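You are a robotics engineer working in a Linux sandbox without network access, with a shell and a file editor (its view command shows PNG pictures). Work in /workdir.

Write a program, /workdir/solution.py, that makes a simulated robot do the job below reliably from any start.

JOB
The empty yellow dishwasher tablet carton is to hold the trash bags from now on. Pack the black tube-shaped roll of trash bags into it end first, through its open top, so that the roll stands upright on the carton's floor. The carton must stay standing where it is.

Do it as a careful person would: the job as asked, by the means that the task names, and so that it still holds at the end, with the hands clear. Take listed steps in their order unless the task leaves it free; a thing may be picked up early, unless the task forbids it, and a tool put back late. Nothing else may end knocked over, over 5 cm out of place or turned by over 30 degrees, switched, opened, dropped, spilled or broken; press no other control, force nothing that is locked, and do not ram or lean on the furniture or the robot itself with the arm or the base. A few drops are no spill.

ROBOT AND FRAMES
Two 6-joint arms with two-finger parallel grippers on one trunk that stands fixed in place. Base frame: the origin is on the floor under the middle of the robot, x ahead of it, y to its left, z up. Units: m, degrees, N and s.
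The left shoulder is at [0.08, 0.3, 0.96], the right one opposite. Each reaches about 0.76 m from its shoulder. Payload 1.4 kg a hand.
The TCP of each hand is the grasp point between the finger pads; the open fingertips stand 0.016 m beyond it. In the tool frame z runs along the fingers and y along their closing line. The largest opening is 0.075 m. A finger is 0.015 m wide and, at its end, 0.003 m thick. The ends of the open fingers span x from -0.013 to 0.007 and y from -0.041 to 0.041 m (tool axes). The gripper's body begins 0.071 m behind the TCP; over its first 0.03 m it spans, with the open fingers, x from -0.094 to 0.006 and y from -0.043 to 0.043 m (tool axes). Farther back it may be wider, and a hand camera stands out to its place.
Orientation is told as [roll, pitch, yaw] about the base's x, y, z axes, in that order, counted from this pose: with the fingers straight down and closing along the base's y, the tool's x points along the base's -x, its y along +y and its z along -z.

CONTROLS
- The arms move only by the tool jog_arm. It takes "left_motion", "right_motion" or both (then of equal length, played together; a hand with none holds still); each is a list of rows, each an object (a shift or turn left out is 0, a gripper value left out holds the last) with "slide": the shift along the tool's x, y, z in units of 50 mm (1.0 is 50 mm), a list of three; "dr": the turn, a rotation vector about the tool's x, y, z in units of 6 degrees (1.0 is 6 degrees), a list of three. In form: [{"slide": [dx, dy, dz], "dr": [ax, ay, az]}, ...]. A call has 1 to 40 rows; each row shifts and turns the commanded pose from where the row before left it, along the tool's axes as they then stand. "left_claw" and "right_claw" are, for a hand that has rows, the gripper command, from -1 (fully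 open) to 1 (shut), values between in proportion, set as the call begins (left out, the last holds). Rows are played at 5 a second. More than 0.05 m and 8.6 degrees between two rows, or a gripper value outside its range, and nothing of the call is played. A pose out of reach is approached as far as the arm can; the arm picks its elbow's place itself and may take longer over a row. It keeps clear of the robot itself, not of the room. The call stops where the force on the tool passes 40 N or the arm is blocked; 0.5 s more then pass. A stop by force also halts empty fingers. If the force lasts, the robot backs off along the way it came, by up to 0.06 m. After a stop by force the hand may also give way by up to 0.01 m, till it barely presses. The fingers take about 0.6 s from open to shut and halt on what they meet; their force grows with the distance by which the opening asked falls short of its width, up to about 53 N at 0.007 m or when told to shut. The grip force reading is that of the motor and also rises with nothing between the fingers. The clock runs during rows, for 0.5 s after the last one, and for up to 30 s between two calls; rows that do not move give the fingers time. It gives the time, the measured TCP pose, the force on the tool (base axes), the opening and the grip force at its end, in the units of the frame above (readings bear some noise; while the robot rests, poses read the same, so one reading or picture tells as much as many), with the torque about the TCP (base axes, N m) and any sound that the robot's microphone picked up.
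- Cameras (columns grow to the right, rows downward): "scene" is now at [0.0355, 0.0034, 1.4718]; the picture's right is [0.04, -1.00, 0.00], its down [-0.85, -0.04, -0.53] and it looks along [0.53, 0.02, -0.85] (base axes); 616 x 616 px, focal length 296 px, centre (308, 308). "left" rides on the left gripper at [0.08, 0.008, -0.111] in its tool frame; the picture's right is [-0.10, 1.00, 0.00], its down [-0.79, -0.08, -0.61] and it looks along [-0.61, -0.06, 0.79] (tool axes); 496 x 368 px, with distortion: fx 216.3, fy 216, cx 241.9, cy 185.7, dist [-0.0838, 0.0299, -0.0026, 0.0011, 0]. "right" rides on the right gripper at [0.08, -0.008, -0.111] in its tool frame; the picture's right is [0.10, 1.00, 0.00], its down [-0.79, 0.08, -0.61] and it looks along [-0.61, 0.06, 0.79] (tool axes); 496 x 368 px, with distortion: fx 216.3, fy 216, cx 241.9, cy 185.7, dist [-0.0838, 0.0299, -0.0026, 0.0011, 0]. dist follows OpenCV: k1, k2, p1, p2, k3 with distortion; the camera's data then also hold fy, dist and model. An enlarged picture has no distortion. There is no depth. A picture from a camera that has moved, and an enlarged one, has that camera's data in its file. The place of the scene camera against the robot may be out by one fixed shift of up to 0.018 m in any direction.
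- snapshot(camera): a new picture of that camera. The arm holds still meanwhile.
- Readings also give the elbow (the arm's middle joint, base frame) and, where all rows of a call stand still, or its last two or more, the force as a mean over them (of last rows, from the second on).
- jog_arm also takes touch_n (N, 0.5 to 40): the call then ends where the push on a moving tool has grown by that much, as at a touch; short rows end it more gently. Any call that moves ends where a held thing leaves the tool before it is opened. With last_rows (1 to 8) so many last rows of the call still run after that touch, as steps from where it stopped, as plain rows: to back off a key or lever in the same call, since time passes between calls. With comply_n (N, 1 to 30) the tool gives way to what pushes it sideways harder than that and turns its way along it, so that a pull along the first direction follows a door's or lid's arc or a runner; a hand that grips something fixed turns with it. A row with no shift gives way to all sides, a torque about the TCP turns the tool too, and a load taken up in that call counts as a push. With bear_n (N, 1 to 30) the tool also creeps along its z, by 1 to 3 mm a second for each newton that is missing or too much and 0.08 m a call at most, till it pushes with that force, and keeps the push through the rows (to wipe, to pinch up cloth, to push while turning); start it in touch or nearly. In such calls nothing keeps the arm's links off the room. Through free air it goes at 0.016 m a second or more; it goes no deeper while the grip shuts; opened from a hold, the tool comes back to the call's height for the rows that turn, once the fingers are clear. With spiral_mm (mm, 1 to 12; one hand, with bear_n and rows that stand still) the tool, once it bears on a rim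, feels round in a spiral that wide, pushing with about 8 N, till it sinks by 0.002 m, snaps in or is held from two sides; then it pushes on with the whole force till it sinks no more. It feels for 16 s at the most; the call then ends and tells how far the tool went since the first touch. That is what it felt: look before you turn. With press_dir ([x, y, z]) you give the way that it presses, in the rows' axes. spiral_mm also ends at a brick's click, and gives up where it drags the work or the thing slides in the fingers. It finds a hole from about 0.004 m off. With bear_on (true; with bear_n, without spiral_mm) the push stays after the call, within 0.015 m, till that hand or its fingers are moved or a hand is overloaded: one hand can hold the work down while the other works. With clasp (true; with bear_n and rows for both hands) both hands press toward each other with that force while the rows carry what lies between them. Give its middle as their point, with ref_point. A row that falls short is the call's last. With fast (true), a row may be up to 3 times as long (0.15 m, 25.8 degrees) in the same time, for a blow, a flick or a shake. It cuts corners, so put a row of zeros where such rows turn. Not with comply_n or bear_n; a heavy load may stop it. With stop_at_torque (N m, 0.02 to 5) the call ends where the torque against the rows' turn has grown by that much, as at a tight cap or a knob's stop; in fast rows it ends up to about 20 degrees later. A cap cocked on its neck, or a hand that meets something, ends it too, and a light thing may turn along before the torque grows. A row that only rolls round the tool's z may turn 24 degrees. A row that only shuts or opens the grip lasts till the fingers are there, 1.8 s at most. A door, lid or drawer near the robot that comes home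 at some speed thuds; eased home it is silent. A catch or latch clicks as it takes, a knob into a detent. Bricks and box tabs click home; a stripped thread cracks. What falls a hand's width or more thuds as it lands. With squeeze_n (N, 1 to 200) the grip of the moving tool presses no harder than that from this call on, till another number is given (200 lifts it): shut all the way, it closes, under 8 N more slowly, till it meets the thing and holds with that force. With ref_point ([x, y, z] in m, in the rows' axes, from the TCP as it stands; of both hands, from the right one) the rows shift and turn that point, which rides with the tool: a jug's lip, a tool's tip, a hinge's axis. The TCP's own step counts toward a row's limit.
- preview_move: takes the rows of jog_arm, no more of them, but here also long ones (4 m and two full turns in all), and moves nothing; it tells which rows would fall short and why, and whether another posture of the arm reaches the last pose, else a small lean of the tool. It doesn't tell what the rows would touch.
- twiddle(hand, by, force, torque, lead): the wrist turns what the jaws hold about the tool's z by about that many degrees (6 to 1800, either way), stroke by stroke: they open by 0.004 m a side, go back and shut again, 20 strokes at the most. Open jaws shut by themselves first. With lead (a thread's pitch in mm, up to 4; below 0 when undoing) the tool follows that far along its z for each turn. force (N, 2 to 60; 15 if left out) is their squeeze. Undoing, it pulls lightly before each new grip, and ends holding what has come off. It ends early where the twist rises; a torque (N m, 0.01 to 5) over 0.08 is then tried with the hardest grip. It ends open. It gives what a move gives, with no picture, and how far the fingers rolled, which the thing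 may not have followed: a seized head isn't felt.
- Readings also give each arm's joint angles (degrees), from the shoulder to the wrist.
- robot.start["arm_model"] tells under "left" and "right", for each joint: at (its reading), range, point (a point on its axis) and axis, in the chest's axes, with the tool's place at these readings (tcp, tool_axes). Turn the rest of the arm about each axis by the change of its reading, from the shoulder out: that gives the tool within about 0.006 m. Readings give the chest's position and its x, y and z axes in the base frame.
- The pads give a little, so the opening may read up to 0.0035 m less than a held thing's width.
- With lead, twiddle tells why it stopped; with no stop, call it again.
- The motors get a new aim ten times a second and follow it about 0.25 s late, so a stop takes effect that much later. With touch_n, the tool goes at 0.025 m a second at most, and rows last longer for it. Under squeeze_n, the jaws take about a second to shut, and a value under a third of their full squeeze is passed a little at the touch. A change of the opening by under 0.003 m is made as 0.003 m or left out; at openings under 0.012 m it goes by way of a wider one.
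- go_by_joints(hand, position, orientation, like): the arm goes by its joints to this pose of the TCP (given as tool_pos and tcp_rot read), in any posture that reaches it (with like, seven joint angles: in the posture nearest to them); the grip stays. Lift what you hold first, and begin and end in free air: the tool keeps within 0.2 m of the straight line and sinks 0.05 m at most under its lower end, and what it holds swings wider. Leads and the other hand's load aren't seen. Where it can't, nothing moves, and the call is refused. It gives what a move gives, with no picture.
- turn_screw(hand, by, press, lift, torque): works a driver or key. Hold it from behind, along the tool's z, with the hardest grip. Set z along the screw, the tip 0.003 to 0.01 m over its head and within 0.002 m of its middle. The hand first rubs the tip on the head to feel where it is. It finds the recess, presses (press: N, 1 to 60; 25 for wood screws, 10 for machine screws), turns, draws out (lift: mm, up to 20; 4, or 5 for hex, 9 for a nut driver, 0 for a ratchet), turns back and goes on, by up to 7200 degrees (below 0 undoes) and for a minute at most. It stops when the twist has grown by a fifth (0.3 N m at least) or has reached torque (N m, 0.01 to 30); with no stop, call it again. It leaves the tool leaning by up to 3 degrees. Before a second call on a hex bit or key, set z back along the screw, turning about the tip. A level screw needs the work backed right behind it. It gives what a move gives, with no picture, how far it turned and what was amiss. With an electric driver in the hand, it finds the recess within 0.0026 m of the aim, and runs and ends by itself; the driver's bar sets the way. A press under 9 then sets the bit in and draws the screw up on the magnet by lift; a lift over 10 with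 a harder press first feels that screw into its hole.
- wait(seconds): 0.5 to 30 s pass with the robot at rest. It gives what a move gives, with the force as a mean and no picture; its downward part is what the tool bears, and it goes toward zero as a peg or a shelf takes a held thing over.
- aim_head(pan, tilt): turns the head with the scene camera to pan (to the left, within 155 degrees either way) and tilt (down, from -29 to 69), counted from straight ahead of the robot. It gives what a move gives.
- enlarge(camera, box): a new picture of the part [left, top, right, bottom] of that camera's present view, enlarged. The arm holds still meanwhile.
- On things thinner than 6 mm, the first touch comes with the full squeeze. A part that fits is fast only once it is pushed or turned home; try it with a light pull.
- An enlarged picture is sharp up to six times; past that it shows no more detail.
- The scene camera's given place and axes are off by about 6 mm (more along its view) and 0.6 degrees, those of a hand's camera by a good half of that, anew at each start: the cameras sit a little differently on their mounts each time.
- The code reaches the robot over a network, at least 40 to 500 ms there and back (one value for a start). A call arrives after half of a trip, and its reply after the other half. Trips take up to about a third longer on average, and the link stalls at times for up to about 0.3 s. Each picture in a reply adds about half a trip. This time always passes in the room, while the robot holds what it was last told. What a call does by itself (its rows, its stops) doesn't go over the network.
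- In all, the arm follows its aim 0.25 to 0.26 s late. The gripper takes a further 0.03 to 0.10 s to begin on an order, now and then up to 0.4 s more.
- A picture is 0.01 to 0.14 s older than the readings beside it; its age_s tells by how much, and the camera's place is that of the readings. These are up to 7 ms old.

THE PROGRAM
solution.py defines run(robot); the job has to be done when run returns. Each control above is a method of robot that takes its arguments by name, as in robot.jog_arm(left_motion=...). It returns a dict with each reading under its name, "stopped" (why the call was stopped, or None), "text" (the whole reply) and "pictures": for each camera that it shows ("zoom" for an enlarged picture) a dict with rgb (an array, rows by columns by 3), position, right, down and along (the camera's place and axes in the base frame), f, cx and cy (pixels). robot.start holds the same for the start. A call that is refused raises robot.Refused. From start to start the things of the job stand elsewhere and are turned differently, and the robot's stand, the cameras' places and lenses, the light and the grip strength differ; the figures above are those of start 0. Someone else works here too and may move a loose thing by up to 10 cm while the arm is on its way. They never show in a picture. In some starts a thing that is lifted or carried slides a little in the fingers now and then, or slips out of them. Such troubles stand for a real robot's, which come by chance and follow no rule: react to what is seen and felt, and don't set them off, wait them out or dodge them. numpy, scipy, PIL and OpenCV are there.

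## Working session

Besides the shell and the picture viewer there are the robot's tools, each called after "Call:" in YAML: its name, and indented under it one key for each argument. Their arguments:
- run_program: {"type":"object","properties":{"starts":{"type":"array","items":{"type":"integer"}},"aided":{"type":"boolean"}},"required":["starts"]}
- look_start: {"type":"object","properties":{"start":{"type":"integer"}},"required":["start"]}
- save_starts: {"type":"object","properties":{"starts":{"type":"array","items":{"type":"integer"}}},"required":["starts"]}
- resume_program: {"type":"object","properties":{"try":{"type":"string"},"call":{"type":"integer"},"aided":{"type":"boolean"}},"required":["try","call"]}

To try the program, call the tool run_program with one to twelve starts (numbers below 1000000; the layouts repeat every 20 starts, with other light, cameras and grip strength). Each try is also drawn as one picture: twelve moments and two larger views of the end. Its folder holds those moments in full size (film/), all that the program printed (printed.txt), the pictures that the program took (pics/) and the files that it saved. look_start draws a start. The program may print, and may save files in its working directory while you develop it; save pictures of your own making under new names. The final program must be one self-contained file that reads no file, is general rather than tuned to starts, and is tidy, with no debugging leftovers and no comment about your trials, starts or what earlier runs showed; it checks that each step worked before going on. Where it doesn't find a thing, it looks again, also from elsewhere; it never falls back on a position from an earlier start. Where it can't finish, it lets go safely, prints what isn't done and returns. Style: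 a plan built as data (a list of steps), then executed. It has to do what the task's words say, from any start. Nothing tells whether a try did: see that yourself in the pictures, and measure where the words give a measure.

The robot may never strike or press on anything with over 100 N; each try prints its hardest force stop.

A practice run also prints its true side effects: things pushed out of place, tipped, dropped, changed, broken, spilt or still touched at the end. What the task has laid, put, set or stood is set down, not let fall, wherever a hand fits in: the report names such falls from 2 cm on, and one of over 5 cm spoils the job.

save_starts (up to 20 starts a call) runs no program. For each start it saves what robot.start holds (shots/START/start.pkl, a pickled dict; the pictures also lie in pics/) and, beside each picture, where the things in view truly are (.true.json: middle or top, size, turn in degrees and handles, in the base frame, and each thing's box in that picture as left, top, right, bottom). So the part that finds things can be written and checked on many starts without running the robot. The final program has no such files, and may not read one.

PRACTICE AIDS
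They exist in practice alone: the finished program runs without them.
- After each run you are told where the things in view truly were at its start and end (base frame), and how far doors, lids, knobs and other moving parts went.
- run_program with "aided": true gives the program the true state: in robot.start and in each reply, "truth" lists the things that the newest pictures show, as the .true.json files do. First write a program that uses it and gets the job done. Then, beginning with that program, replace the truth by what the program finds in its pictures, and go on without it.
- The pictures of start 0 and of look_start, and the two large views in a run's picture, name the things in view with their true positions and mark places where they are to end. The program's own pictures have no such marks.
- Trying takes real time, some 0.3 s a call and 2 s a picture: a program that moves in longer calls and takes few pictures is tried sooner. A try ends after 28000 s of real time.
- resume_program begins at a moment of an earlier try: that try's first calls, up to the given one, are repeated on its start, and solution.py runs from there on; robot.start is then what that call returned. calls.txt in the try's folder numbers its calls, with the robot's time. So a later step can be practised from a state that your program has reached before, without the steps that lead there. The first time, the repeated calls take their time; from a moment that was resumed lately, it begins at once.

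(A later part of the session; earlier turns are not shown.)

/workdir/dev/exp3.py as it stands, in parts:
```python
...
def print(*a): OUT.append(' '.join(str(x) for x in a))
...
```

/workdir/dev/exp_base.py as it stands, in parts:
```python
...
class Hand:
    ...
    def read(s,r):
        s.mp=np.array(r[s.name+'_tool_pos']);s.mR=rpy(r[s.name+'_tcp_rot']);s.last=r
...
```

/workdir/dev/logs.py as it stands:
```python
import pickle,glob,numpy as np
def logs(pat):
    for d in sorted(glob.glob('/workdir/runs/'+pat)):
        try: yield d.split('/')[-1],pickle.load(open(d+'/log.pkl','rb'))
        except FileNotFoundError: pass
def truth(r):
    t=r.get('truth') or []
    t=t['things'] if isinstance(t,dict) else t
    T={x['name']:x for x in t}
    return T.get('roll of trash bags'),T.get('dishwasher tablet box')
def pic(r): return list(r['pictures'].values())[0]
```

Call:
run_program:
  starts: [24,46,67,88,109,130,151,174]
  aided: true

```text
start 24: the program ran to its end; ended at 38 s after 55 calls; force stops 0; side effects: none; picture: runs/005_start24/film.png
truly, at the start (base frame, m): roll of trash bags middle [0.46, 0.25, 1.005], turned 174.0 degrees; tab box top [0.506, -0.098, 0.913], turned -10.0 degrees; dishwasher tablet box middle [0.506, -0.098, 0.997], turned -10.0 degrees; wide utensil drawer middle [0.565, 0.468, 0.756], slid to 0.0 (shut 0.0, open 0.42); cutlery drawer middle [0.569, -0.147, 0.758], slid to 0.0 (shut 0.0, open 0.42); mug middle [0.655, -0.34, 0.957], turned -130.0 degrees; tumbler middle [0.66, -0.135, 0.956], turned -90.0 degrees; side plate middle [0.713, 0.39, 0.92], turned -90.0 degrees; mug middle [0.73, -0.22, 0.957], turned 140.0 degrees
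truly, at the end (base frame, m): roll of trash bags middle [0.5, -0.1, 1.008], turned 138.0 degrees; tab box top [0.506, -0.098, 0.913], turned -10.0 degrees; dishwasher tablet box middle [0.506, -0.098, 0.997], turned -10.0 degrees; cutlery drawer middle [0.569, -0.147, 0.758], slid to 0.0 (shut 0.0, open 0.42); cucumber end middle [0.675, 0.035, 0.933], turned -90.0 degrees; tumbler middle [0.66, -0.135, 0.956], turned -90.0 degrees; carrot top middle [0.7, -0.01, 0.933], turned -90.0 degrees; mug middle [0.655, -0.34, 0.957], turned -130.0 degrees; potato middle [0.685, 0.135, 0.939], turned -70.0 degrees; plastic board middle [0.73, 0.06, 0.915], turned -90.0 degrees; squeezed lime half middle [0.75, 0.025, 0.932], turned -90.0 degrees; potato middle [0.76, 0.115, 0.939], turned -20.0 degrees; mug middle [0.73, -0.22, 0.957], turned 140.0 degrees; scrubbing brush middle [0.795, -0.119, 0.952], turned 0.0 degrees
truly, parts that move: wide utensil drawer slides from 0 (shut) to 420 (open) mm: 0 at the start, 0 to 0 on the way, 0 at the end; cutlery drawer slides from 0 (shut) to 420 (open) mm: 0 at the start, 0 to 0 on the way, 0 at the end
[]

start 46: the program ran to its end; ended at 37 s after 55 calls; force stops 0; side effects: none; picture: runs/005_start46/film.png
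truly, at the start (base frame, m): roll of trash bags middle [0.508, 0.3, 1.005], turned -47.0 degrees; tab box top [0.539, 0.057, 0.913], turned 80.0 degrees; dishwasher tablet box middle [0.539, 0.057, 0.997], turned 80.0 degrees; cutlery drawer middle [0.569, -0.097, 0.758], slid to 0.0 (shut 0.0, open 0.42); mug middle [0.655, -0.29, 0.957], turned -130.0 degrees; wide utensil drawer middle [0.565, 0.518, 0.756], slid to 0.0 (shut 0.0, open 0.42); potato middle [0.685, 0.185, 0.939], turned -70.0 degrees; tumbler middle [0.66, -0.085, 0.956], turned -90.0 degrees; cucumber end middle [0.675, 0.085, 0.933], turned -90.0 degrees; spoon middle [0.705, 0.297, 0.919], turned -10.0 degrees; side plate middle [0.713, 0.44, 0.92], turned -90.0 degrees
truly, at the end (base frame, m): roll of trash bags middle [0.537, 0.055, 1.008], turned -73.0 degrees; dishwasher tablet box middle [0.539, 0.057, 0.997], turned 80.0 degrees; potato middle [0.685, 0.185, 0.939], turned -70.0 degrees; cutlery drawer middle [0.569, -0.097, 0.758], slid to 0.0 (shut 0.0, open 0.42); mug middle [0.655, -0.29, 0.957], turned -130.0 degrees; tumbler middle [0.66, -0.085, 0.956], turned -90.0 degrees; plastic board middle [0.73, 0.11, 0.915], turned -90.0 degrees; squeezed lime half middle [0.75, 0.075, 0.932], turned -90.0 degrees; potato middle [0.76, 0.165, 0.939], turned -20.0 degrees; spoon middle [0.705, 0.297, 0.919], turned -10.0 degrees; scrubbing brush middle [0.795, -0.069, 0.952], turned 0.0 degrees
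truly, parts that move: cutlery drawer slides from 0 (shut) to 420 (open) mm: 0 at the start, 0 to 0 on the way, 0 at the end; wide utensil drawer slides from 0 (shut) to 420 (open) mm: 0 at the start, 0 to 0 on the way, 0 at the end
[]

start 67: the program ran to its end; ended at 36 s after 55 calls; force stops 0; side effects: none; picture: runs/005_start67/film.png
truly, at the start (base frame, m): roll of trash bags middle [0.454, 0.072, 1.005], turned 62.0 degrees; dishwasher tablet box middle [0.422, -0.141, 0.997], turned -127.0 degrees; cutlery drawer middle [0.569, -0.197, 0.758], slid to 0.0 (shut 0.0, open 0.42); wide utensil drawer middle [0.565, 0.418, 0.756], slid to 0.0 (shut 0.0, open 0.42); mug middle [0.655, -0.39, 0.957], turned -130.0 degrees; tumbler middle [0.66, -0.185, 0.956], turned -90.0 degrees; side plate middle [0.713, 0.34, 0.92], turned -90.0 degrees; potato middle [0.685, 0.085, 0.939], turned -70.0 degrees; mug middle [0.73, -0.27, 0.957], turned 140.0 degrees; spoon middle [0.705, 0.197, 0.919], turned -10.0 degrees
truly, at the end (base frame, m): roll of trash bags middle [0.425, -0.136, 1.008], turned 43.0 degrees; dishwasher tablet box middle [0.422, -0.141, 0.997], turned -127.0 degrees; cutlery drawer middle [0.569, -0.197, 0.758], slid to 0.0 (shut 0.0, open 0.42); mug middle [0.655, -0.39, 0.957], turned -130.0 degrees; tumbler middle [0.66, -0.185, 0.956], turned -90.0 degrees; cucumber end middle [0.675, -0.015, 0.933], turned -90.0 degrees; carrot top middle [0.7, -0.06, 0.933], turned -90.0 degrees; potato middle [0.685, 0.085, 0.939], turned -70.0 degrees; mug middle [0.73, -0.27, 0.957], turned 140.0 degrees
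truly, parts that move: cutlery drawer slides from 0 (shut) to 420 (open) mm: 0 at the start, 0 to 0 on the way, 0 at the end; wide utensil drawer slides from 0 (shut) to 420 (open) mm: 0 at the start, 0 to 0 on the way, 0 at the end
[]

start 88: the program ran to its end; ended at 41 s after 55 calls; force stops 0; side effects: none; picture: runs/005_start88/film.png
truly, at the start (base frame, m): roll of trash bags middle [0.491, 0.071, 1.005], turned -49.0 degrees; tab box top [0.507, -0.065, 0.913], turned -177.0 degrees; cutlery drawer middle [0.569, -0.247, 0.758], slid to 0.0 (shut 0.0, open 0.42); wide utensil drawer middle [0.565, 0.368, 0.756], slid to 0.0 (shut 0.0, open 0.42); dishwasher tablet box middle [0.507, -0.065, 0.997], turned -177.0 degrees; tumbler middle [0.66, -0.235, 0.956], turned -90.0 degrees; mug middle [0.655, -0.44, 0.957], turned -130.0 degrees; side plate middle [0.713, 0.29, 0.92], turned -90.0 degrees; cucumber end middle [0.675, -0.065, 0.933], turned -90.0 degrees; carrot top middle [0.7, -0.11, 0.933], turned -90.0 degrees; mug middle [0.73, -0.32, 0.957], turned 140.0 degrees
truly, at the end (base frame, m): roll of trash bags middle [0.5, -0.066, 1.008], turned -64.0 degrees; tab box top [0.507, -0.065, 0.913], turned -177.0 degrees; dishwasher tablet box middle [0.507, -0.065, 0.997], turned -177.0 degrees; cutlery drawer middle [0.569, -0.247, 0.758], slid to 0.0 (shut 0.0, open 0.42); potato middle [0.685, 0.035, 0.939], turned -70.0 degrees; cucumber end middle [0.675, -0.065, 0.933], turned -90.0 degrees; tumbler middle [0.66, -0.235, 0.956], turned -90.0 degrees; carrot top middle [0.7, -0.11, 0.933], turned -90.0 degrees; mug middle [0.655, -0.44, 0.957], turned -130.0 degrees; plastic board middle [0.73, -0.04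, 0.915], turned -90.0 degrees; potato middle [0.76, 0.015, 0.939], turned -20.0 degrees; squeezed lime half middle [0.75, -0.075, 0.932], turned -90.0 degrees; spoon middle [0.705, 0.147, 0.919], turned -10.0 degrees; mug middle [0.73, -0.32, 0.957], turned 140.0 degrees
truly, parts that move: cutlery drawer slides from 0 (shut) to 420 (open) mm: 0 at the start, 0 to 0 on the way, 0 at the end; wide utensil drawer slides from 0 (shut) to 420 (open) mm: 0 at the start, 0 to 0 on the way, 0 at the end
[]

start 109: the program ran to its end; ended at 44 s after 55 calls; force stops 0; side effects: none; picture: runs/005_start109/film.png
truly, at the start (base frame, m): roll of trash bags middle [0.538, 0.203, 1.005], turned -47.0 degrees; tab box top [0.414, -0.074, 0.913], turned -114.0 degrees; dishwasher tablet box middle [0.414, -0.074, 0.997], turned -114.0 degrees; cutlery drawer middle [0.569, -0.097, 0.758], slid to 0.0 (shut 0.0, open 0.42); wide utensil drawer middle [0.565, 0.518, 0.756], slid to 0.0 (shut 0.0, open 0.42); mug middle [0.655, -0.29, 0.957], turned -130.0 degrees; potato middle [0.685, 0.185, 0.939], turned -70.0 degrees; tumbler middle [0.66, -0.085, 0.956], turned -90.0 degrees; cucumber end middle [0.675, 0.085, 0.933], turned -90.0 degrees; spoon middle [0.705, 0.297, 0.919], turned -10.0 degrees; side plate middle [0.713, 0.44, 0.92], turned -90.0 degrees
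truly, at the end (base frame, m): roll of trash bags middle [0.419, -0.062, 1.008], turned -78.0 degrees; tab box top [0.414, -0.074, 0.913], turned -114.0 degrees; dishwasher tablet box middle [0.414, -0.074, 0.997], turned -114.0 degrees; cutlery drawer middle [0.569, -0.097, 0.758], slid to 0.0 (shut 0.0, open 0.42); mug middle [0.655, -0.29, 0.957], turned -130.0 degrees; tumbler middle [0.66, -0.085, 0.956], turned -90.0 degrees; cucumber end middle [0.675, 0.085, 0.933], turned -90.0 degrees; carrot top middle [0.7, 0.04, 0.933], turned -90.0 degrees; potato middle [0.685, 0.185, 0.939], turned -70.0 degrees
truly, parts that move: cutlery drawer slides from 0 (shut) to 420 (open) mm: 0 at the start, 0 to 0 on the way, 0 at the end; wide utensil drawer slides from 0 (shut) to 420 (open) mm: 0 at the start, 0 to 0 on the way, 0 at the end
[]

start 130: the program ran to its end; ended at 59 s after 55 calls; force stops 0; side effects: none; picture: runs/005_start130/film.png
truly, at the start (base frame, m): roll of trash bags middle [0.533, 0.205, 1.005], turned -150.0 degrees; tab box top [0.471, -0.096, 0.913], turned -79.0 degrees; dishwasher tablet box middle [0.471, -0.096, 0.997], turned -79.0 degrees; cutlery drawer middle [0.619, -0.197, 0.758], slid to 0.0 (shut 0.0, open 0.42); wide utensil drawer middle [0.615, 0.418, 0.756], slid to 0.0 (shut 0.0, open 0.42); mug middle [0.705, -0.39, 0.957], turned -130.0 degrees; tumbler middle [0.71, -0.185, 0.956], turned -90.0 degrees
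truly, at the end (base frame, m): roll of trash bags middle [0.468, -0.083, 1.008], turned 177.0 degrees; tab box top [0.471, -0.096, 0.913], turned -79.0 degrees; dishwasher tablet box middle [0.471, -0.096, 0.997], turned -79.0 degrees; cutlery drawer middle [0.619, -0.197, 0.758], slid to 0.0 (shut 0.0, open 0.42); cucumber end middle [0.725, -0.015, 0.933], turned -90.0 degrees; potato middle [0.735, 0.085, 0.939], turned -70.0 degrees; mug middle [0.705, -0.39, 0.957], turned -130.0 degrees; tumbler middle [0.71, -0.185, 0.956], turned -90.0 degrees; carrot top middle [0.75, -0.06, 0.933], turned -90.0 degrees
truly, parts that move: cutlery drawer slides from 0 (shut) to 420 (open) mm: 0 at the start, 0 to 0 on the way, 0 at the end; wide utensil drawer slides from 0 (shut) to 420 (open) mm: 0 at the start, 0 to 0 on the way, 0 at the end
[]

start 151: the program ran to its end; ended at 49 s after 55 calls; force stops 0; side effects: none; picture: runs/005_start151/film.png
truly, at the start (base frame, m): roll of trash bags middle [0.573, 0.059, 1.005], turned 115.0 degrees; tab box top [0.417, -0.126, 0.913], turned -73.0 degrees; dishwasher tablet box middle [0.417, -0.126, 0.997], turned -73.0 degrees; cutlery drawer middle [0.569, -0.197, 0.758], slid to 0.0 (shut 0.0, open 0.42); wide utensil drawer middle [0.565, 0.418, 0.756], slid to 0.0 (shut 0.0, open 0.42); mug middle [0.655, -0.39, 0.957], turned -130.0 degrees; tumbler middle [0.66, -0.185, 0.956], turned -90.0 degrees; side plate middle [0.713, 0.34, 0.92], turned -90.0 degrees; mug middle [0.73, -0.27, 0.957], turned 140.0 degrees; potato middle [0.685, 0.085, 0.939], turned -70.0 degrees; spoon middle [0.705, 0.197, 0.919], turned -10.0 degrees
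truly, at the end (base frame, m): roll of trash bags middle [0.41, -0.111, 1.008], turned 90.0 degrees; tab box top [0.417, -0.126, 0.913], turned -73.0 degrees; dishwasher tablet box middle [0.417, -0.126, 0.997], turned -73.0 degrees; cutlery drawer middle [0.569, -0.197, 0.758], slid to 0.0 (shut 0.0, open 0.42); mug middle [0.655, -0.39, 0.957], turned -130.0 degrees; tumbler middle [0.66, -0.185, 0.956], turned -90.0 degrees; cucumber end middle [0.675, -0.015, 0.933], turned -90.0 degrees; potato middle [0.685, 0.085, 0.939], turned -70.0 degrees; carrot top middle [0.7, -0.06, 0.933], turned -90.0 degrees; mug middle [0.73, -0.27, 0.957], turned 140.0 degrees
truly, parts that move: cutlery drawer slides from 0 (shut) to 420 (open) mm: 0 at the start, 0 to 0 on the way, 0 at the end; wide utensil drawer slides from 0 (shut) to 420 (open) mm: 0 at the start, 0 to 0 on the way, 0 at the end
[]

start 174: the program ran to its end; ended at 48 s after 55 calls; force stops 0; side effects: none; picture: runs/005_start174/film.png
truly, at the start (base frame, m): roll of trash bags middle [0.581, 0.064, 1.005], turned 79.0 degrees; tab box top [0.447, -0.179, 0.913], turned -81.0 degrees; dishwasher tablet box middle [0.447, -0.179, 0.997], turned -81.0 degrees; cutlery drawer middle [0.569, -0.197, 0.758], slid to 0.0 (shut 0.0, open 0.42); wide utensil drawer middle [0.565, 0.418, 0.756], slid to 0.0 (shut 0.0, open 0.42); mug middle [0.655, -0.39, 0.957], turned -130.0 degrees; tumbler middle [0.66, -0.185, 0.956], turned -90.0 degrees; side plate middle [0.713, 0.34, 0.92], turned -90.0 degrees; potato middle [0.685, 0.085, 0.939], turned -70.0 degrees; mug middle [0.73, -0.27, 0.957], turned 140.0 degrees; spoon middle [0.705, 0.197, 0.919], turned -10.0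 degrees
truly, at the end (base frame, m): roll of trash bags middle [0.448, -0.166, 1.008], turned 52.0 degrees; tab box top [0.447, -0.179, 0.913], turned -81.0 degrees; dishwasher tablet box middle [0.447, -0.179, 0.997], turned -81.0 degrees; cutlery drawer middle [0.569, -0.197, 0.758], slid to 0.0 (shut 0.0, open 0.42); tumbler middle [0.66, -0.185, 0.956], turned -90.0 degrees; mug middle [0.655, -0.39, 0.957], turned -130.0 degrees; carrot top middle [0.7, -0.06, 0.933], turned -90.0 degrees; potato middle [0.685, 0.085, 0.939], turned -70.0 degrees; plastic board middle [0.73, 0.01, 0.915], turned -90.0 degrees; squeezed lime half middle [0.75, -0.025, 0.932], turned -90.0 degrees; mug middle [0.73, -0.27, 0.957], turned 140.0 degrees
truly, parts that move: cutlery drawer slides from 0 (shut) to 420 (open) mm: 0 at the start, 0 to 0 on the way, 0 at the end; wide utensil drawer slides from 0 (shut) to 420 (open) mm: 0 at the start, 0 to 0 on the way, 0 at the end
[]
```

```bash
cd /workdir/dev; python3 -c "
from logs import *
from PIL import Image
W=Image.new('RGB',(6*280,4*280))
for i,(n,L) in enumerate(logs('00[45]*')):
    D=dict(L);o=[]
    for t in ['in','shut','lift','d0','d3','d5','landed']:
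        r=D[t+'_scene'];a,b=truth(r);o.append(a['centre'][2])
    zs=[];last=None
    for t,r in L:
        if 'left_tool_pos' in r: last=r
        if t.endswith('_scene') and t[:-6] in ['in','shut','lift','d0','d3','d5','landed']: zs.append(round(1000*(last['left_tool_pos'][2]-truth(r)[0]['centre'][2])))
    print(n,zs,'foot',truth(D['landed_scene'])[0]['foot_top_z'][0],'gap',D['shut']['left_finger_gap'],D['shut']['left_grip_force'],'tilt',[truth(D[f'd{k}_scene'])[0]['tilt'] for k in range(8)])
    for j,t in enumerate(['zheld1','zheld3']):
        W.paste(Image.fromarray(pic(D[t])['rgb']).resize((280,280),Image.LANCZOS),((i%6)*280,(i//6*2+j)*280))
W.save('/tmp/a.png')
print(list(D['d0_scene'].keys()))
"
```

```text
004_start0 [79, 78, 78, 86, 89, 87, 86] foot 0.934 gap 0.0514 53.1 tilt [6, 3, 2, 2, 3, 2, 2, 1]
004_start1 [70, 73, 74, 75, 76, 75, 74] foot 0.925 gap 0.0517 54.3 tilt [1, 1, 1, 1, 1, 1, 1, 1]
004_start3 [70, 71, 71, 74, 75, 74, 72] foot 0.934 gap 0.0515 57.6 tilt [0, 3, 1, 0, 0, 1, 2, 2]
004_start5 [77, 77, 79, 79, 78, 78, 77] foot 0.92 gap 0.0512 57.4 tilt [4, 2, 0, 0, 0, 1, 0, 0]
005_start109 [83, 86, 87, 93, 94, 94, 93] foot 0.912 gap 0.0516 54.1 tilt [4, 5, 4, 4, 4, 4, 4, 4]
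005_start130 [87, 88, 88, 92, 95, 94, 92] foot 0.919 gap 0.0515 49.8 tilt [1, 3, 1, 1, 1, 1, 0, 1]
005_start151 [91, 90, 90, 94, 95, 95, 94] foot 0.913 gap 0.051 59.1 tilt [3, 2, 2, 2, 1, 1, 0, 2]
005_start174 [89, 89, 89, 97, 95, 95, 94] foot 0.924 gap 0.0503 53.4 tilt [2, 2, 3, 2, 2, 2, 2, 2]
005_start24 [78, 79, 80, 81, 83, 83, 82] foot 0.925 gap 0.052 56.4 tilt [1, 1, 1, 1, 1, 1, 1, 1]
005_start46 [83, 85, 88, 90, 98, 97, 97] foot 0.912 gap 0.0521 55.8 tilt [4, 4, 4, 4, 4, 4, 4, 4]
005_start67 [87, 87, 89, 91, 93, 93, 91] foot 0.916 gap 0.052 53.5 tilt [2, 3, 2, 2, 2, 1, 2, 2]
005_start88 [84, 84, 85, 88, 88, 88, 87] foot 0.919 gap 0.0519 55.6 tilt [1, 2, 1, 1, 2, 2, 2, 2]
['stopped', 'text', 'taken', 'truth', 'pictures']
```

View /tmp/a.png

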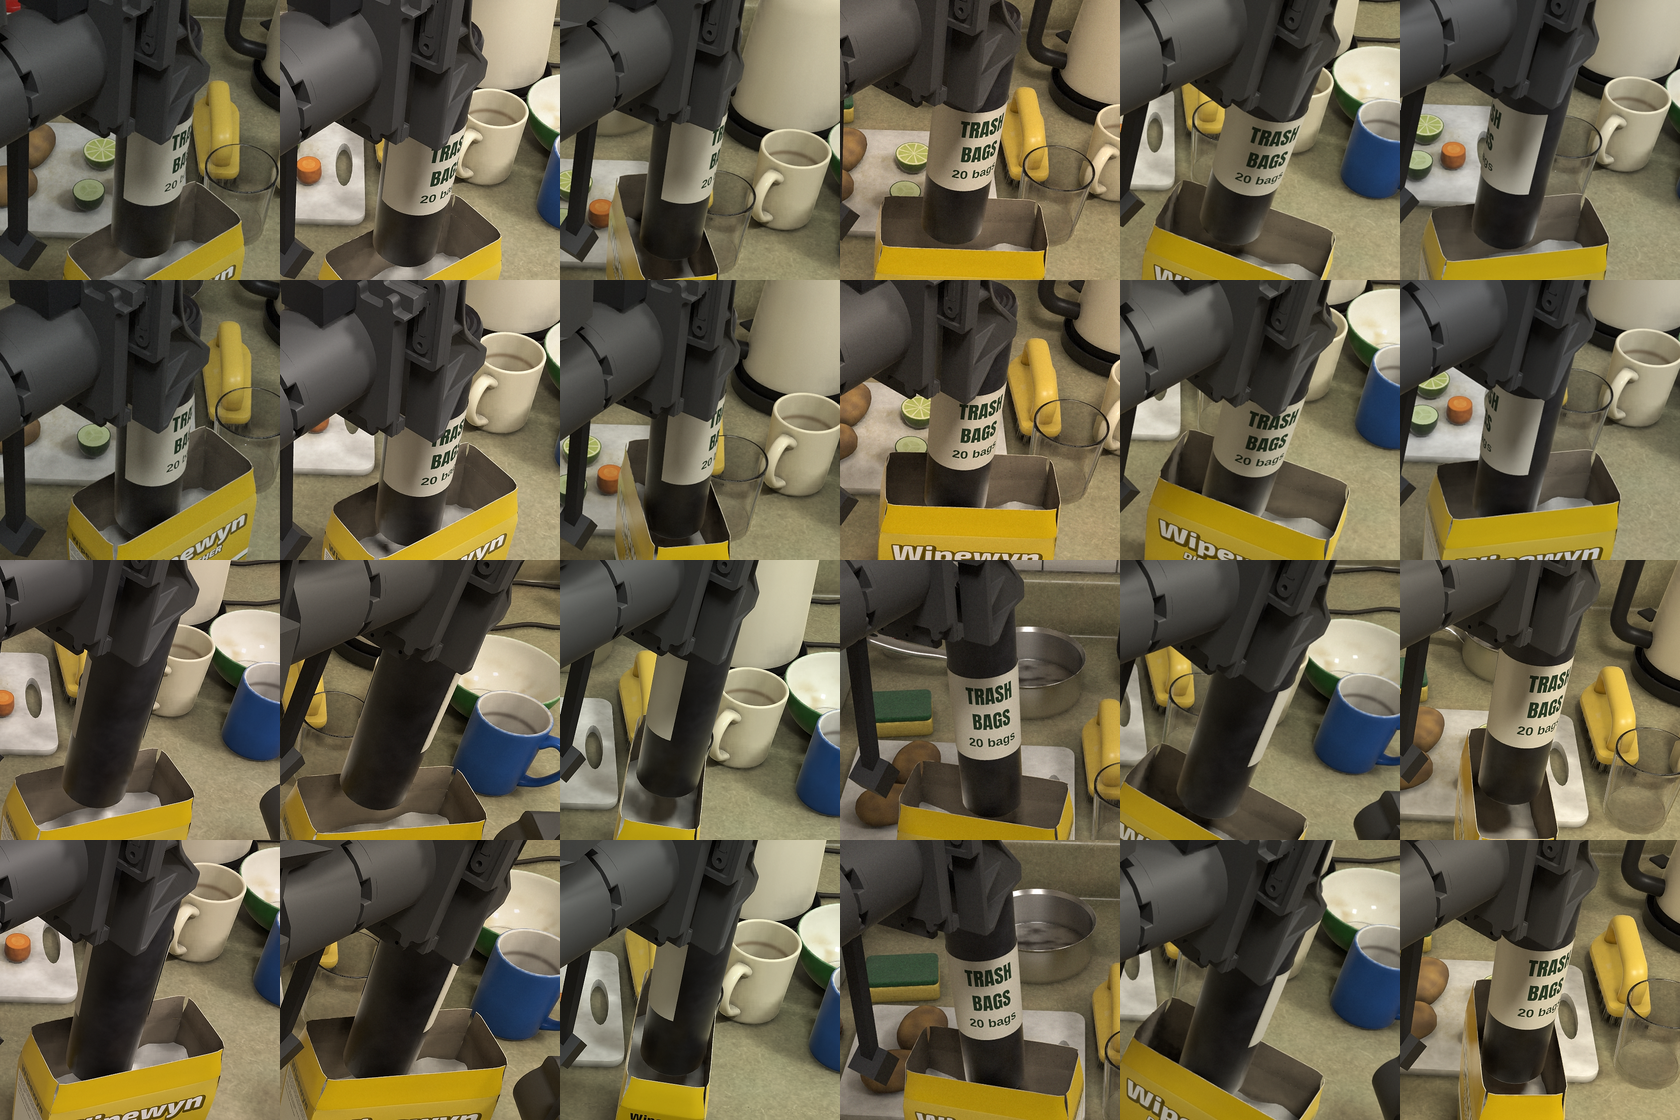

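```bash
cd /workdir/dev; python3 -c "
from logs import *
from PIL import Image
import cv2
W=Image.new('RGB',(3*560,2*560));k=0
for n,L in logs('00[45]*'):
    if n not in ('004_start3','004_start5','005_start67','005_start88','005_start24','004_start1'): continue
    D=dict(L);c=pic(D['zbox']);b=truth(D['first_scene'])[1];im=c['rgb'].copy()
    a=np.radians(b['yaw']);R=np.array([[np.cos(a),-np.sin(a),0],[np.sin(a),np.cos(a),0],[0,0,1]])
    P=np.array([[x,y,z] for z in(0,.15,.175) for x in(-.075,.075) for y in(-.036,.036)])@R.T+[*b['centre'][:2],.91]
    d=P-c['position'];z=d@c['along'];u=np.c_[c['cx']+c['f']*(d@c['right'])/z,c['cy']+c['f']*(d@c['down'])/z]
    for p in u: cv2.circle(im,(int(p[0]),int(p[1])),3,(255,0,255),-1)
    W.paste(Image.fromarray(im).resize((560,560),Image.LANCZOS),((k%3)*560,(k//3)*560));k+=1;print(n,b['yaw'])
W.save('/tmp/a.png')
"
```

```text
004_start1 124.0
004_start3 9.0
004_start5 -90.0
005_start24 -10.0
005_start67 -127.0
005_start88 -177.0
```

View /tmp/a.png

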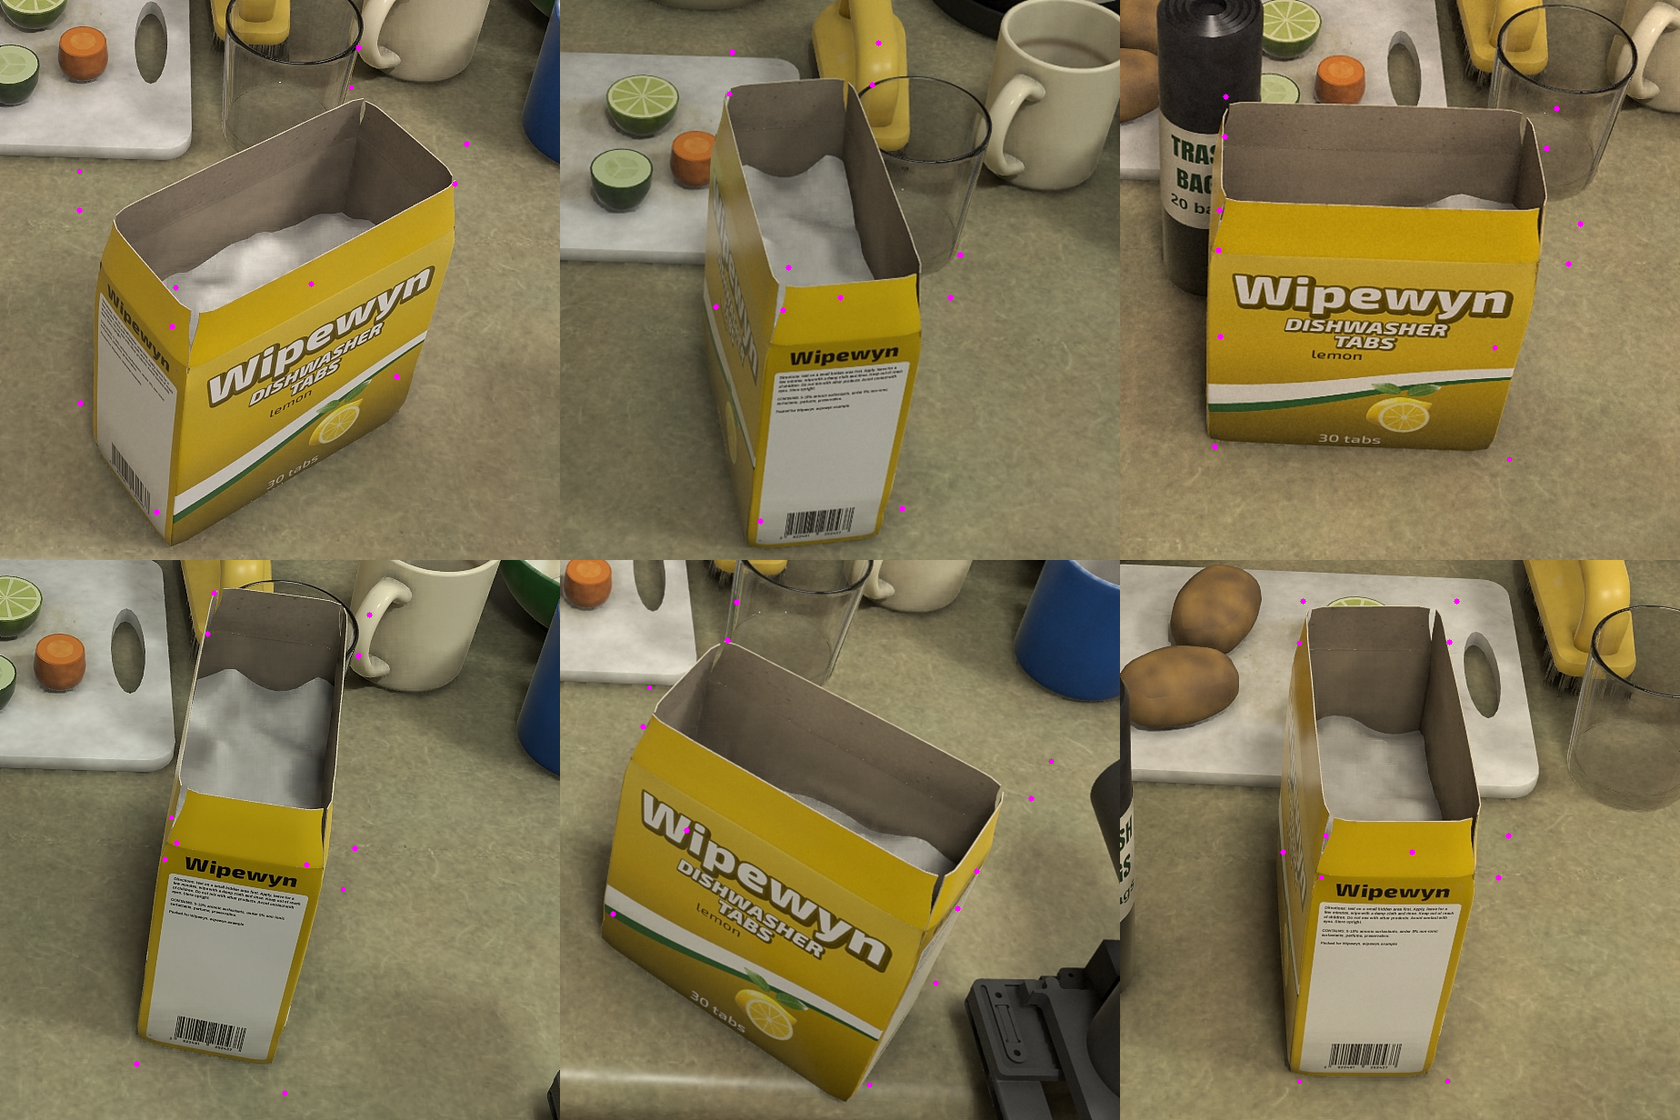

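```bash
mkdir -p /workdir/src; cd /workdir; cat > src/a_geometry.py <<'EOF'
import warnings
from dataclasses import dataclass

import cv2
import numpy as np
from scipy.optimize import least_squares
from scipy.spatial.transform import Rotation

# Known sizes, in metres.
COUNTER_Z = 0.91
CARTON_HALF = np.array([0.075, 0.036])
CARTON_HEIGHT = 0.175
CARTON_FLOOR = 0.003
ROLL_RADIUS = 0.026
ROLL_LENGTH = 0.19
ROLL_BAND = (0.055, 0.135)  # the label lies between these heights, the rest is black

X, Y, Z = np.eye(3)
FINGERS_DOWN = np.diag([-1.0, 1.0, -1.0])


# ---------------------------------------------------------------- geometry

def unit(v):
    v = np.asarray(v, float)
    return v / (np.linalg.norm(v, axis=-1, keepdims=True) + 1e-12)


def turn(rotvec):
    """Rotation matrices of rotation vectors given in degrees."""
    return Rotation.from_rotvec(rotvec, degrees=True).as_matrix()


def rotvec_of(matrix):
    return Rotation.from_matrix(matrix).as_rotvec(degrees=True)


def turn_onto(a, b):
    """The smallest rotation that takes the direction a to the direction b."""
    normal = np.cross(a, b)
    return turn(unit(normal) * np.degrees(np.arctan2(np.linalg.norm(normal), a @ b)))


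def heading(azimuth):
    return turn(azimuth * Z) @ X


def azimuth_of(v):
    return float(np.degrees(np.arctan2(v[1], v[0])))


def tool_axes(azimuth, dip=0.0, twist=0.0):
    """The tool's axes with the fingers pointing along an azimuth, dipped below level."""
    return turn(azimuth * Z) @ turn((dip - 90) * Y) @ FINGERS_DOWN @ turn(twist * Z)


@dataclass
class Pose:
    p: np.ndarray
    R: np.ndarray

    def __matmul__(self, other):
        return Pose(self.p + self.R @ other.p, self.R @ other.R)

    def inverse(self):
        return Pose(-self.R.T @ self.p, self.R.T)

    def apply(self, points):
        return np.asarray(points) @ self.R.T + self.p

    def shifted(self, by):
        return Pose(self.p + by, self.R)

    @property
    def axis(self):
        return self.R[:, 2]

    @property
    def tilt(self):
        return float(np.degrees(np.arccos(np.clip(self.R[2, 2], -1, 1))))


EOF
cat > src/b_vision.py <<'EOF'
# ---------------------------------------------------------------- vision

YELLOW, DARK, ANY = range(3)  # what an outline has on its inner side


class View:
    """A picture without distortion, with its camera."""

    def __init__(self, picture):
        rgb = cv2.GaussianBlur(picture["rgb"].astype(np.float32), (0, 0), 0.7)
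        yellow = (rgb[..., :2].min(-1) - rgb[..., 2]) / (rgb[..., 1] + 20)
        self.features = np.dstack([np.log(rgb + 20), np.clip((yellow - 0.2) / 0.5, 0, 1)])
        self.size = np.array(rgb.shape[1::-1])
        self.f = picture["f"]
        self.centre = np.array([picture["cx"], picture["cy"]])
        axes = np.array([picture[k] for k in ("right", "down", "along")]).T
        self.pose = Pose(np.array(picture["position"]), Rotation.from_matrix(axes).as_matrix())

    def project(self, points):
        local = (points - self.pose.p) @ self.pose.R
        return self.centre + self.f * local[..., :2] / np.maximum(local[..., 2:], 1e-3)

    def shows(self, pixels):
        return ((pixels > 2) & (pixels < self.size - 2)).all(-1)

    def sample(self, pixels):
        where = (pixels - 0.5).astype(np.float32)
        return cv2.remap(self.features, where, None, cv2.INTER_LINEAR, borderMode=cv2.BORDER_REPLICATE)


@dataclass
class Outline:
    """Points on a thing's visible edges, in its own frame, with the way out of each edge."""
    points: np.ndarray
    outward: np.ndarray
    kinds: np.ndarray

    @staticmethod
    def of(curves, eye):
        """Curves are (points, roughly outward, kind); eye is the camera's place."""
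        points, outward, kinds = [], [], []
        for curve, rough, kind in curves:
            across = unit(np.cross(np.gradient(curve, axis=0), curve - eye))
            points.append(curve)
            outward.append(across * np.sign((across * rough).sum(-1, keepdims=True)))
            kinds.append(np.full(len(curve), kind))
        return Outline(*map(np.concatenate, (points, outward, kinds)))


SHAPE = dict(a0=0.075, b0=0.034, a1=0.07, b1=0.03, h1=0.175, h2=0.175, pb=0.029, pz=0.132, ap=0.075, av=0.075, bv=0.034)


def carton_outline(eye, S=SHAPE):
    """The edges of the carton that show from eye. Its frame: foot's middle, x along the long side."""
    sight = unit(eye[:2])
    curves = []

    def line(start, end, outward, kind):
        count = max(3, int(np.linalg.norm(np.subtract(end, start)) / 0.005))
        curves.append((np.linspace(start, end, count), outward, kind))

    def facing(k, side):
        return (side * eye[k] - CARTON_HALF[k]) / np.linalg.norm(eye[:2])

    above = eye[2] > CARTON_HEIGHT + 0.02
    for s in (1, -1):
        if facing(1, s) > 0.1 or above:
            line([-0.058, s * S['b1'], S['h1']], [0.058, s * S['b1'], S['h1']], Z if abs(facing(1, s)) > 0.1 else s * Y,
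                 YELLOW if facing(1, s) > 0.1 else ANY)
        if facing(0, s) > 0.1 or above:
            line([s * S['a1'], -0.02, S['h2']], [s * S['a1'], 0.02, S['h2']], Z, YELLOW if facing(0, s) > 0.1 else ANY)
        if facing(1, s) > 0.25:
            line([-0.065, s * S['b0'], 0], [0.065, s * S['b0'], 0], -Z, YELLOW)
        if facing(0, s) > 0.25:
            line([s * S['a0'], -0.026, 0], [s * S['a0'], 0.026, 0], -Z, YELLOW)
            line([s * S['ap'], -0.022, S['pz']], [s * S['ap'], 0.022, S['pz']], -Z, YELLOW)
            for t in (1, -1):
                line([s * S['ap'], t * S['pb'], 0.015], [s * S['ap'], t * S['pb'], 0.125], -t * Y, YELLOW)
        for t in (1, -1):
            end, side = facing(0, s), facing(1, t)
            if (end > 0.25 and side < -0.1) or (side > 0.25 and end < 0):
                line([s * S['av'], t * S['bv'], 0.01], [s * S['av'], t * S['bv'], 0.14], t * Y if end > 0 else s * X, YELLOW)
    return Outline.of(curves, eye)


def contrast(inner, outer, kinds):
    """How well the colours on the two sides of outline points suit their kinds of edge."""
    step = outer - inner
    return np.select([kinds == YELLOW, kinds == DARK],
                     [-step[..., 3], step[..., :3].mean(-1)], np.abs(step[..., :3]).mean(-1))


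def scores(view, outline, places, axes, blur):
    """The mean contrast along an outline for many poses, taken blur metres to each side of it."""
    sides = [view.project((outline.points + side * blur * outline.outward) @ axes.transpose(0, 2, 1) + places[:, None])
             for side in (-1, 1)]
    strength = np.tanh(2 * contrast(*map(view.sample, sides), outline.kinds))
    return (strength * view.shows(sides[0]) * view.shows(sides[1])).mean(1)


def search(view, model, guess, spread, pivot, count=4000):
    """The pose near a guess whose outline shows best. spread: metres and degrees about the pivot."""
    rng = np.random.default_rng(0)
    outline = model(guess.inverse().apply(view.pose.p))
    steps = rng.uniform(-1, 1, (count, 6))
    for blur, jitter in ((0.006, 0.2), (0.004, 0.1), (0.003, 0.05), (0.002, 0.02), (0.0015, 0)):
        axes = turn(steps[:, 3:] * spread[3:]) @ guess.R
        places = guess.apply(pivot) + steps[:, :3] * spread[:3] - axes @ pivot
        score = scores(view, outline, places, axes, blur)
        order = np.argsort(-score)
        steps = np.repeat(steps[order[:40]], 30, axis=0)
        steps = np.clip(steps + rng.normal(0, jitter, steps.shape), -1.2, 1.2)
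    return Pose(places[order[0]], axes[order[0]]), score[order[0]]


def find_edges(view, model, pose, reach):
    """Looks across a predicted outline, up to reach metres, for the edges in the picture."""
    outline = model(pose.inverse().apply(view.pose.p))
    pixels = view.project(pose.apply(outline.points))
    scale = view.f / np.linalg.norm(pose.apply(outline.points) - view.pose.p, axis=1)
    normals = unit(view.project(pose.apply(outline.points + 0.001 * outline.outward)) - pixels)
    along = normals[:, ::-1] * [1, -1]
    half = max(5, int(2 * reach * scale.mean()))
    offsets = np.arange(-half - 3, half + 4) / 2
    across = pixels[:, None] + offsets[:, None] * normals[:, None]
    profile = np.mean([view.sample(across + (k * scale[:, None] * along)[:, None])
                       for k in np.linspace(-0.002, 0.002, 5)], axis=0)
    strength = contrast(profile[:, :-4], profile[:, 4:], outline.kinds[:, None])
    offsets = offsets[2:-2]
    peak = (strength * np.exp(-0.5 * (offsets / offsets[-1]) ** 2))[:, 1:-1].argmax(1) + 1
    left, top, right = (strength[np.arange(len(peak)), peak + k] for k in (-1, 0, 1))
    offset = offsets[peak] + 0.25 * np.clip((right - left) / np.maximum(2 * top - left - right, 1e-6), -1, 1)
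    shown = view.shows(pixels)
    good = shown & (top > 0.05)
    return Edges(view, outline.points[good], (pixels + offset[:, None] * normals)[good],
                 (normals / scale[:, None])[good], np.sqrt(np.minimum(top[good] / 0.2, 1)), shown.sum())


@dataclass
class Edges:
    """Edge pixels matched to points of a model."""
    view: View
    points: np.ndarray
    pixels: np.ndarray
    normals: np.ndarray
    weights: np.ndarray
    sought: int

    def misses(self, pose):
        return ((self.view.project(pose.apply(self.points)) - self.pixels) * self.normals).sum(1)

    def support(self, pose):
        """The share of the outline that lies within a millimetre of an edge."""
        return (np.abs(self.misses(pose)) < 0.001).sum() / max(self.sought, 30)


def solve(edges, start, prior, sigma, pivot, tolerance):
    """The pose that suits the edges best and keeps near the prior."""
    def pose_at(step):
        axes = turn(step[3:] * sigma[3:]) @ prior.R
        return Pose(prior.apply(pivot) + step[:3] * sigma[:3] - axes @ pivot, axes)

    def residuals(step):
        misses = np.concatenate([e.misses(pose_at(step)) for e in edges]) / tolerance
        weights = np.concatenate([e.weights for e in edges])
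        return np.r_[0.7 * weights * np.sign(misses) * np.sqrt(np.log1p(misses ** 2)), step]

    step = np.r_[start.apply(pivot) - prior.apply(pivot), rotvec_of(start.R @ prior.R.T)] / sigma
    return pose_at(least_squares(residuals, step, max_nfev=20).x)


def refine(view, model, start, prior, sigma, pivot):
    pose = start
    for reach, tolerance in ((0.005, 0.0015), (0.003, 0.0008), (0.002, 0.0004)):
        edges = find_edges(view, model, pose, reach)
        pose = solve([edges], pose, prior, sigma, pivot, tolerance)
    return pose, edges


EOF
cat > dev/vis.py <<'EOF'
exec(open('/workdir/src/a_geometry.py').read()+open('/workdir/src/b_vision.py').read())
from logs import *
from PIL import Image
np.set_printoptions(precision=1,suppress=True,linewidth=170)
def draw(picture,view,model,pose,edges=None,size=None):
    im=picture['rgb'].copy()
    o=model(pose.inverse().apply(view.pose.p))
    for p in view.project(pose.apply(o.points)):
        if np.abs(p).max()<5000: cv2.circle(im,(int(p[0]*4-2),int(p[1]*4-2)),6,(255,0,255),-1,shift=2)
    if edges is not None:
        for p,m in zip(edges.pixels,edges.misses(pose)): cv2.circle(im,(int(p[0]*4-2),int(p[1]*4-2)),6,(0,255,0) if abs(m)<.001 else (0,160,255),-1,shift=2)
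    im=Image.fromarray(im)
    return im.resize((size,int(size*im.height/im.width)),Image.LANCZOS) if size else im
def sheet(ims,cols,path='/tmp/a.png'):
    w=max(i.width for i in ims);h=max(i.height for i in ims)
    W=Image.new('RGB',(cols*w,h*((len(ims)+cols-1)//cols)))
    for k,i in enumerate(ims): W.paste(i,(k%cols*w,k//cols*h))
    W.save(path)
def true_carton(b): return Pose(np.array([*b['centre'][:2],.91]),turn(b['yaw']*Z))
EOF
cat > dev/cal_carton.py <<'EOF'
from vis import *
import time
data=[]
RIM=np.array([0,0,.12])
for n,L in logs('00[45]*'):
    D=dict(L);p=pic(D['zbox']);v=View(p);T=true_carton(truth(D['first_scene'])[1])
    t=time.time()
    pose,sc=search(v,carton_outline,T,np.array([.025,.025,.02,1,1,4]),RIM)
    data.append([n,p,v,T,pose])
S=dict(SHAPE);keys=[k for k in S if k!='h1']
sig=np.array([.03,.03,.015,.7,.7,10])
for it in range(5):
    model=lambda eye:carton_outline(eye,S)
    E=[]
    for d in data:
        d[4],e=refine(d[2],model,d[4],d[3],sig,RIM)
        e=find_edges(d[2],model,d[4],.004 if it<2 else .002)
        eye=d[4].inverse().apply(d[2].pose.p);o=model(eye)
        idx=[np.argmin(np.linalg.norm(o.points-q,axis=1)) for q in e.points]
        J=np.stack([(carton_outline(eye,{**S,k:S[k]+1e-5}).points-o.points)[idx]/1e-5 if len(carton_outline(eye,{**S,k:S[k]+1e-5}).points)==len(o.points) else 0*e.points for k in keys],-1)
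        E.append((e,J))
    def res(x):
        out=[]
        for i,((e,J),d) in enumerate(zip(E,data)):
            st=x[len(keys)+6*i:][:6];R=turn(st[3:])@d[4].R;P=Pose(d[4].apply(RIM)+st[:3]*1e-3-R@RIM,R)
            m=((e.view.project(P.apply(e.points+J@x[:len(keys)]*1e-3))-e.pixels)*e.normals).sum(1)/(.001 if it<2 else .0004)
            out+=[e.weights*np.sign(m)*np.sqrt(np.log1p(m*m)),np.r_[P.apply(RIM)-d[3].apply(RIM),rotvec_of(P.R@d[3].R.T)]/sig]
        return np.concatenate(out+[x[:len(keys)]/10])
    r=least_squares(res,np.zeros(len(keys)+6*len(data)),max_nfev=10)
    for k,x in zip(keys,r.x): S[k]+=x*1e-3
    print({k:round(float(v)*1000,1) for k,v in S.items()})
ims=[]
for d in data:
    pose,e=refine(d[2],model,d[4],d[3],sig,RIM)
    print(d[0],(pose.apply(RIM)-d[3].apply(RIM))*1000,rotvec_of(pose.R@d[3].R.T),round(e.support(pose),2),round(np.median(np.abs(e.misses(pose)))*1000,2))
    ims.append(draw(d[1],d[2],model,pose,e,400))
sheet(ims,4)
EOF
cd dev; time python3 cal_carton.py
```

```text
{'a0': 73.2, 'b0': 33.8, 'a1': 69.1, 'b1': 31.2, 'h1': 175.0, 'h2': 175.2, 'pb': 29.6, 'pz': 129.5, 'ap': 73.2, 'av': 73.2, 'bv': 33.3}
{'a0': 73.0, 'b0': 34.0, 'a1': 68.7, 'b1': 31.6, 'h1': 175.0, 'h2': 175.1, 'pb': 29.9, 'pz': 129.3, 'ap': 72.9, 'av': 72.7, 'bv': 33.6}
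{'a0': 73.0, 'b0': 34.0, 'a1': 68.9, 'b1': 31.5, 'h1': 175.0, 'h2': 174.9, 'pb': 29.9, 'pz': 129.0, 'ap': 73.0, 'av': 72.7, 'bv': 33.7}
{'a0': 73.0, 'b0': 34.0, 'a1': 68.9, 'b1': 31.5, 'h1': 175.0, 'h2': 174.9, 'pb': 29.9, 'pz': 129.0, 'ap': 73.0, 'av': 72.8, 'bv': 33.7}
{'a0': 73.0, 'b0': 34.0, 'a1': 68.9, 'b1': 31.5, 'h1': 175.0, 'h2': 174.9, 'pb': 29.9, 'pz': 129.0, 'ap': 73.0, 'av': 72.8, 'bv': 33.7}
004_start0 [  1.8  -8.  -15. ] [-0.1  0.1  0.1] 0.98 0.18
004_start1 [-19.8  -4.1  -4.3] [-0.1  0.2  0.7] 0.98 0.16
004_start3 [-17.5  10.1  -3.1] [0.  0.4 1.3] 0.94 0.17
004_start5 [-1.9  7.7  4. ] [ 0.1 -0.6  0.4] 0.9 0.13
005_start109 [-0.2 -2.5 -2.4] [ 0.3  0.  -0.1] 0.95 0.11
005_start130 [-7.1 11.3  3.3] [ 0.5 -0.3  0.6] 0.97 0.12
005_start151 [ 7.   5.5 -8.4] [-0.6  0.6  0.4] 0.98 0.12
005_start174 [-6.2  3.4  4.2] [-0.4  0.3 -0.6] 0.97 0.14
005_start24 [11.5  3.3  0.4] [-0.3 -0.5  0.6] 0.89 0.2
005_start46 [-9.4  1.1 -4.1] [ 0.3 -0.4 -0.4] 0.96 0.11
005_start67 [-11.3  10.1  -5.2] [0.4 0.5 0.2] 0.95 0.16
005_start88 [-0.1  5.2  1.5] [ 0.5 -0.  -0.1] 0.97 0.11
real	0m13.796s
user	0m18.187s
sys	0m0.667s
```

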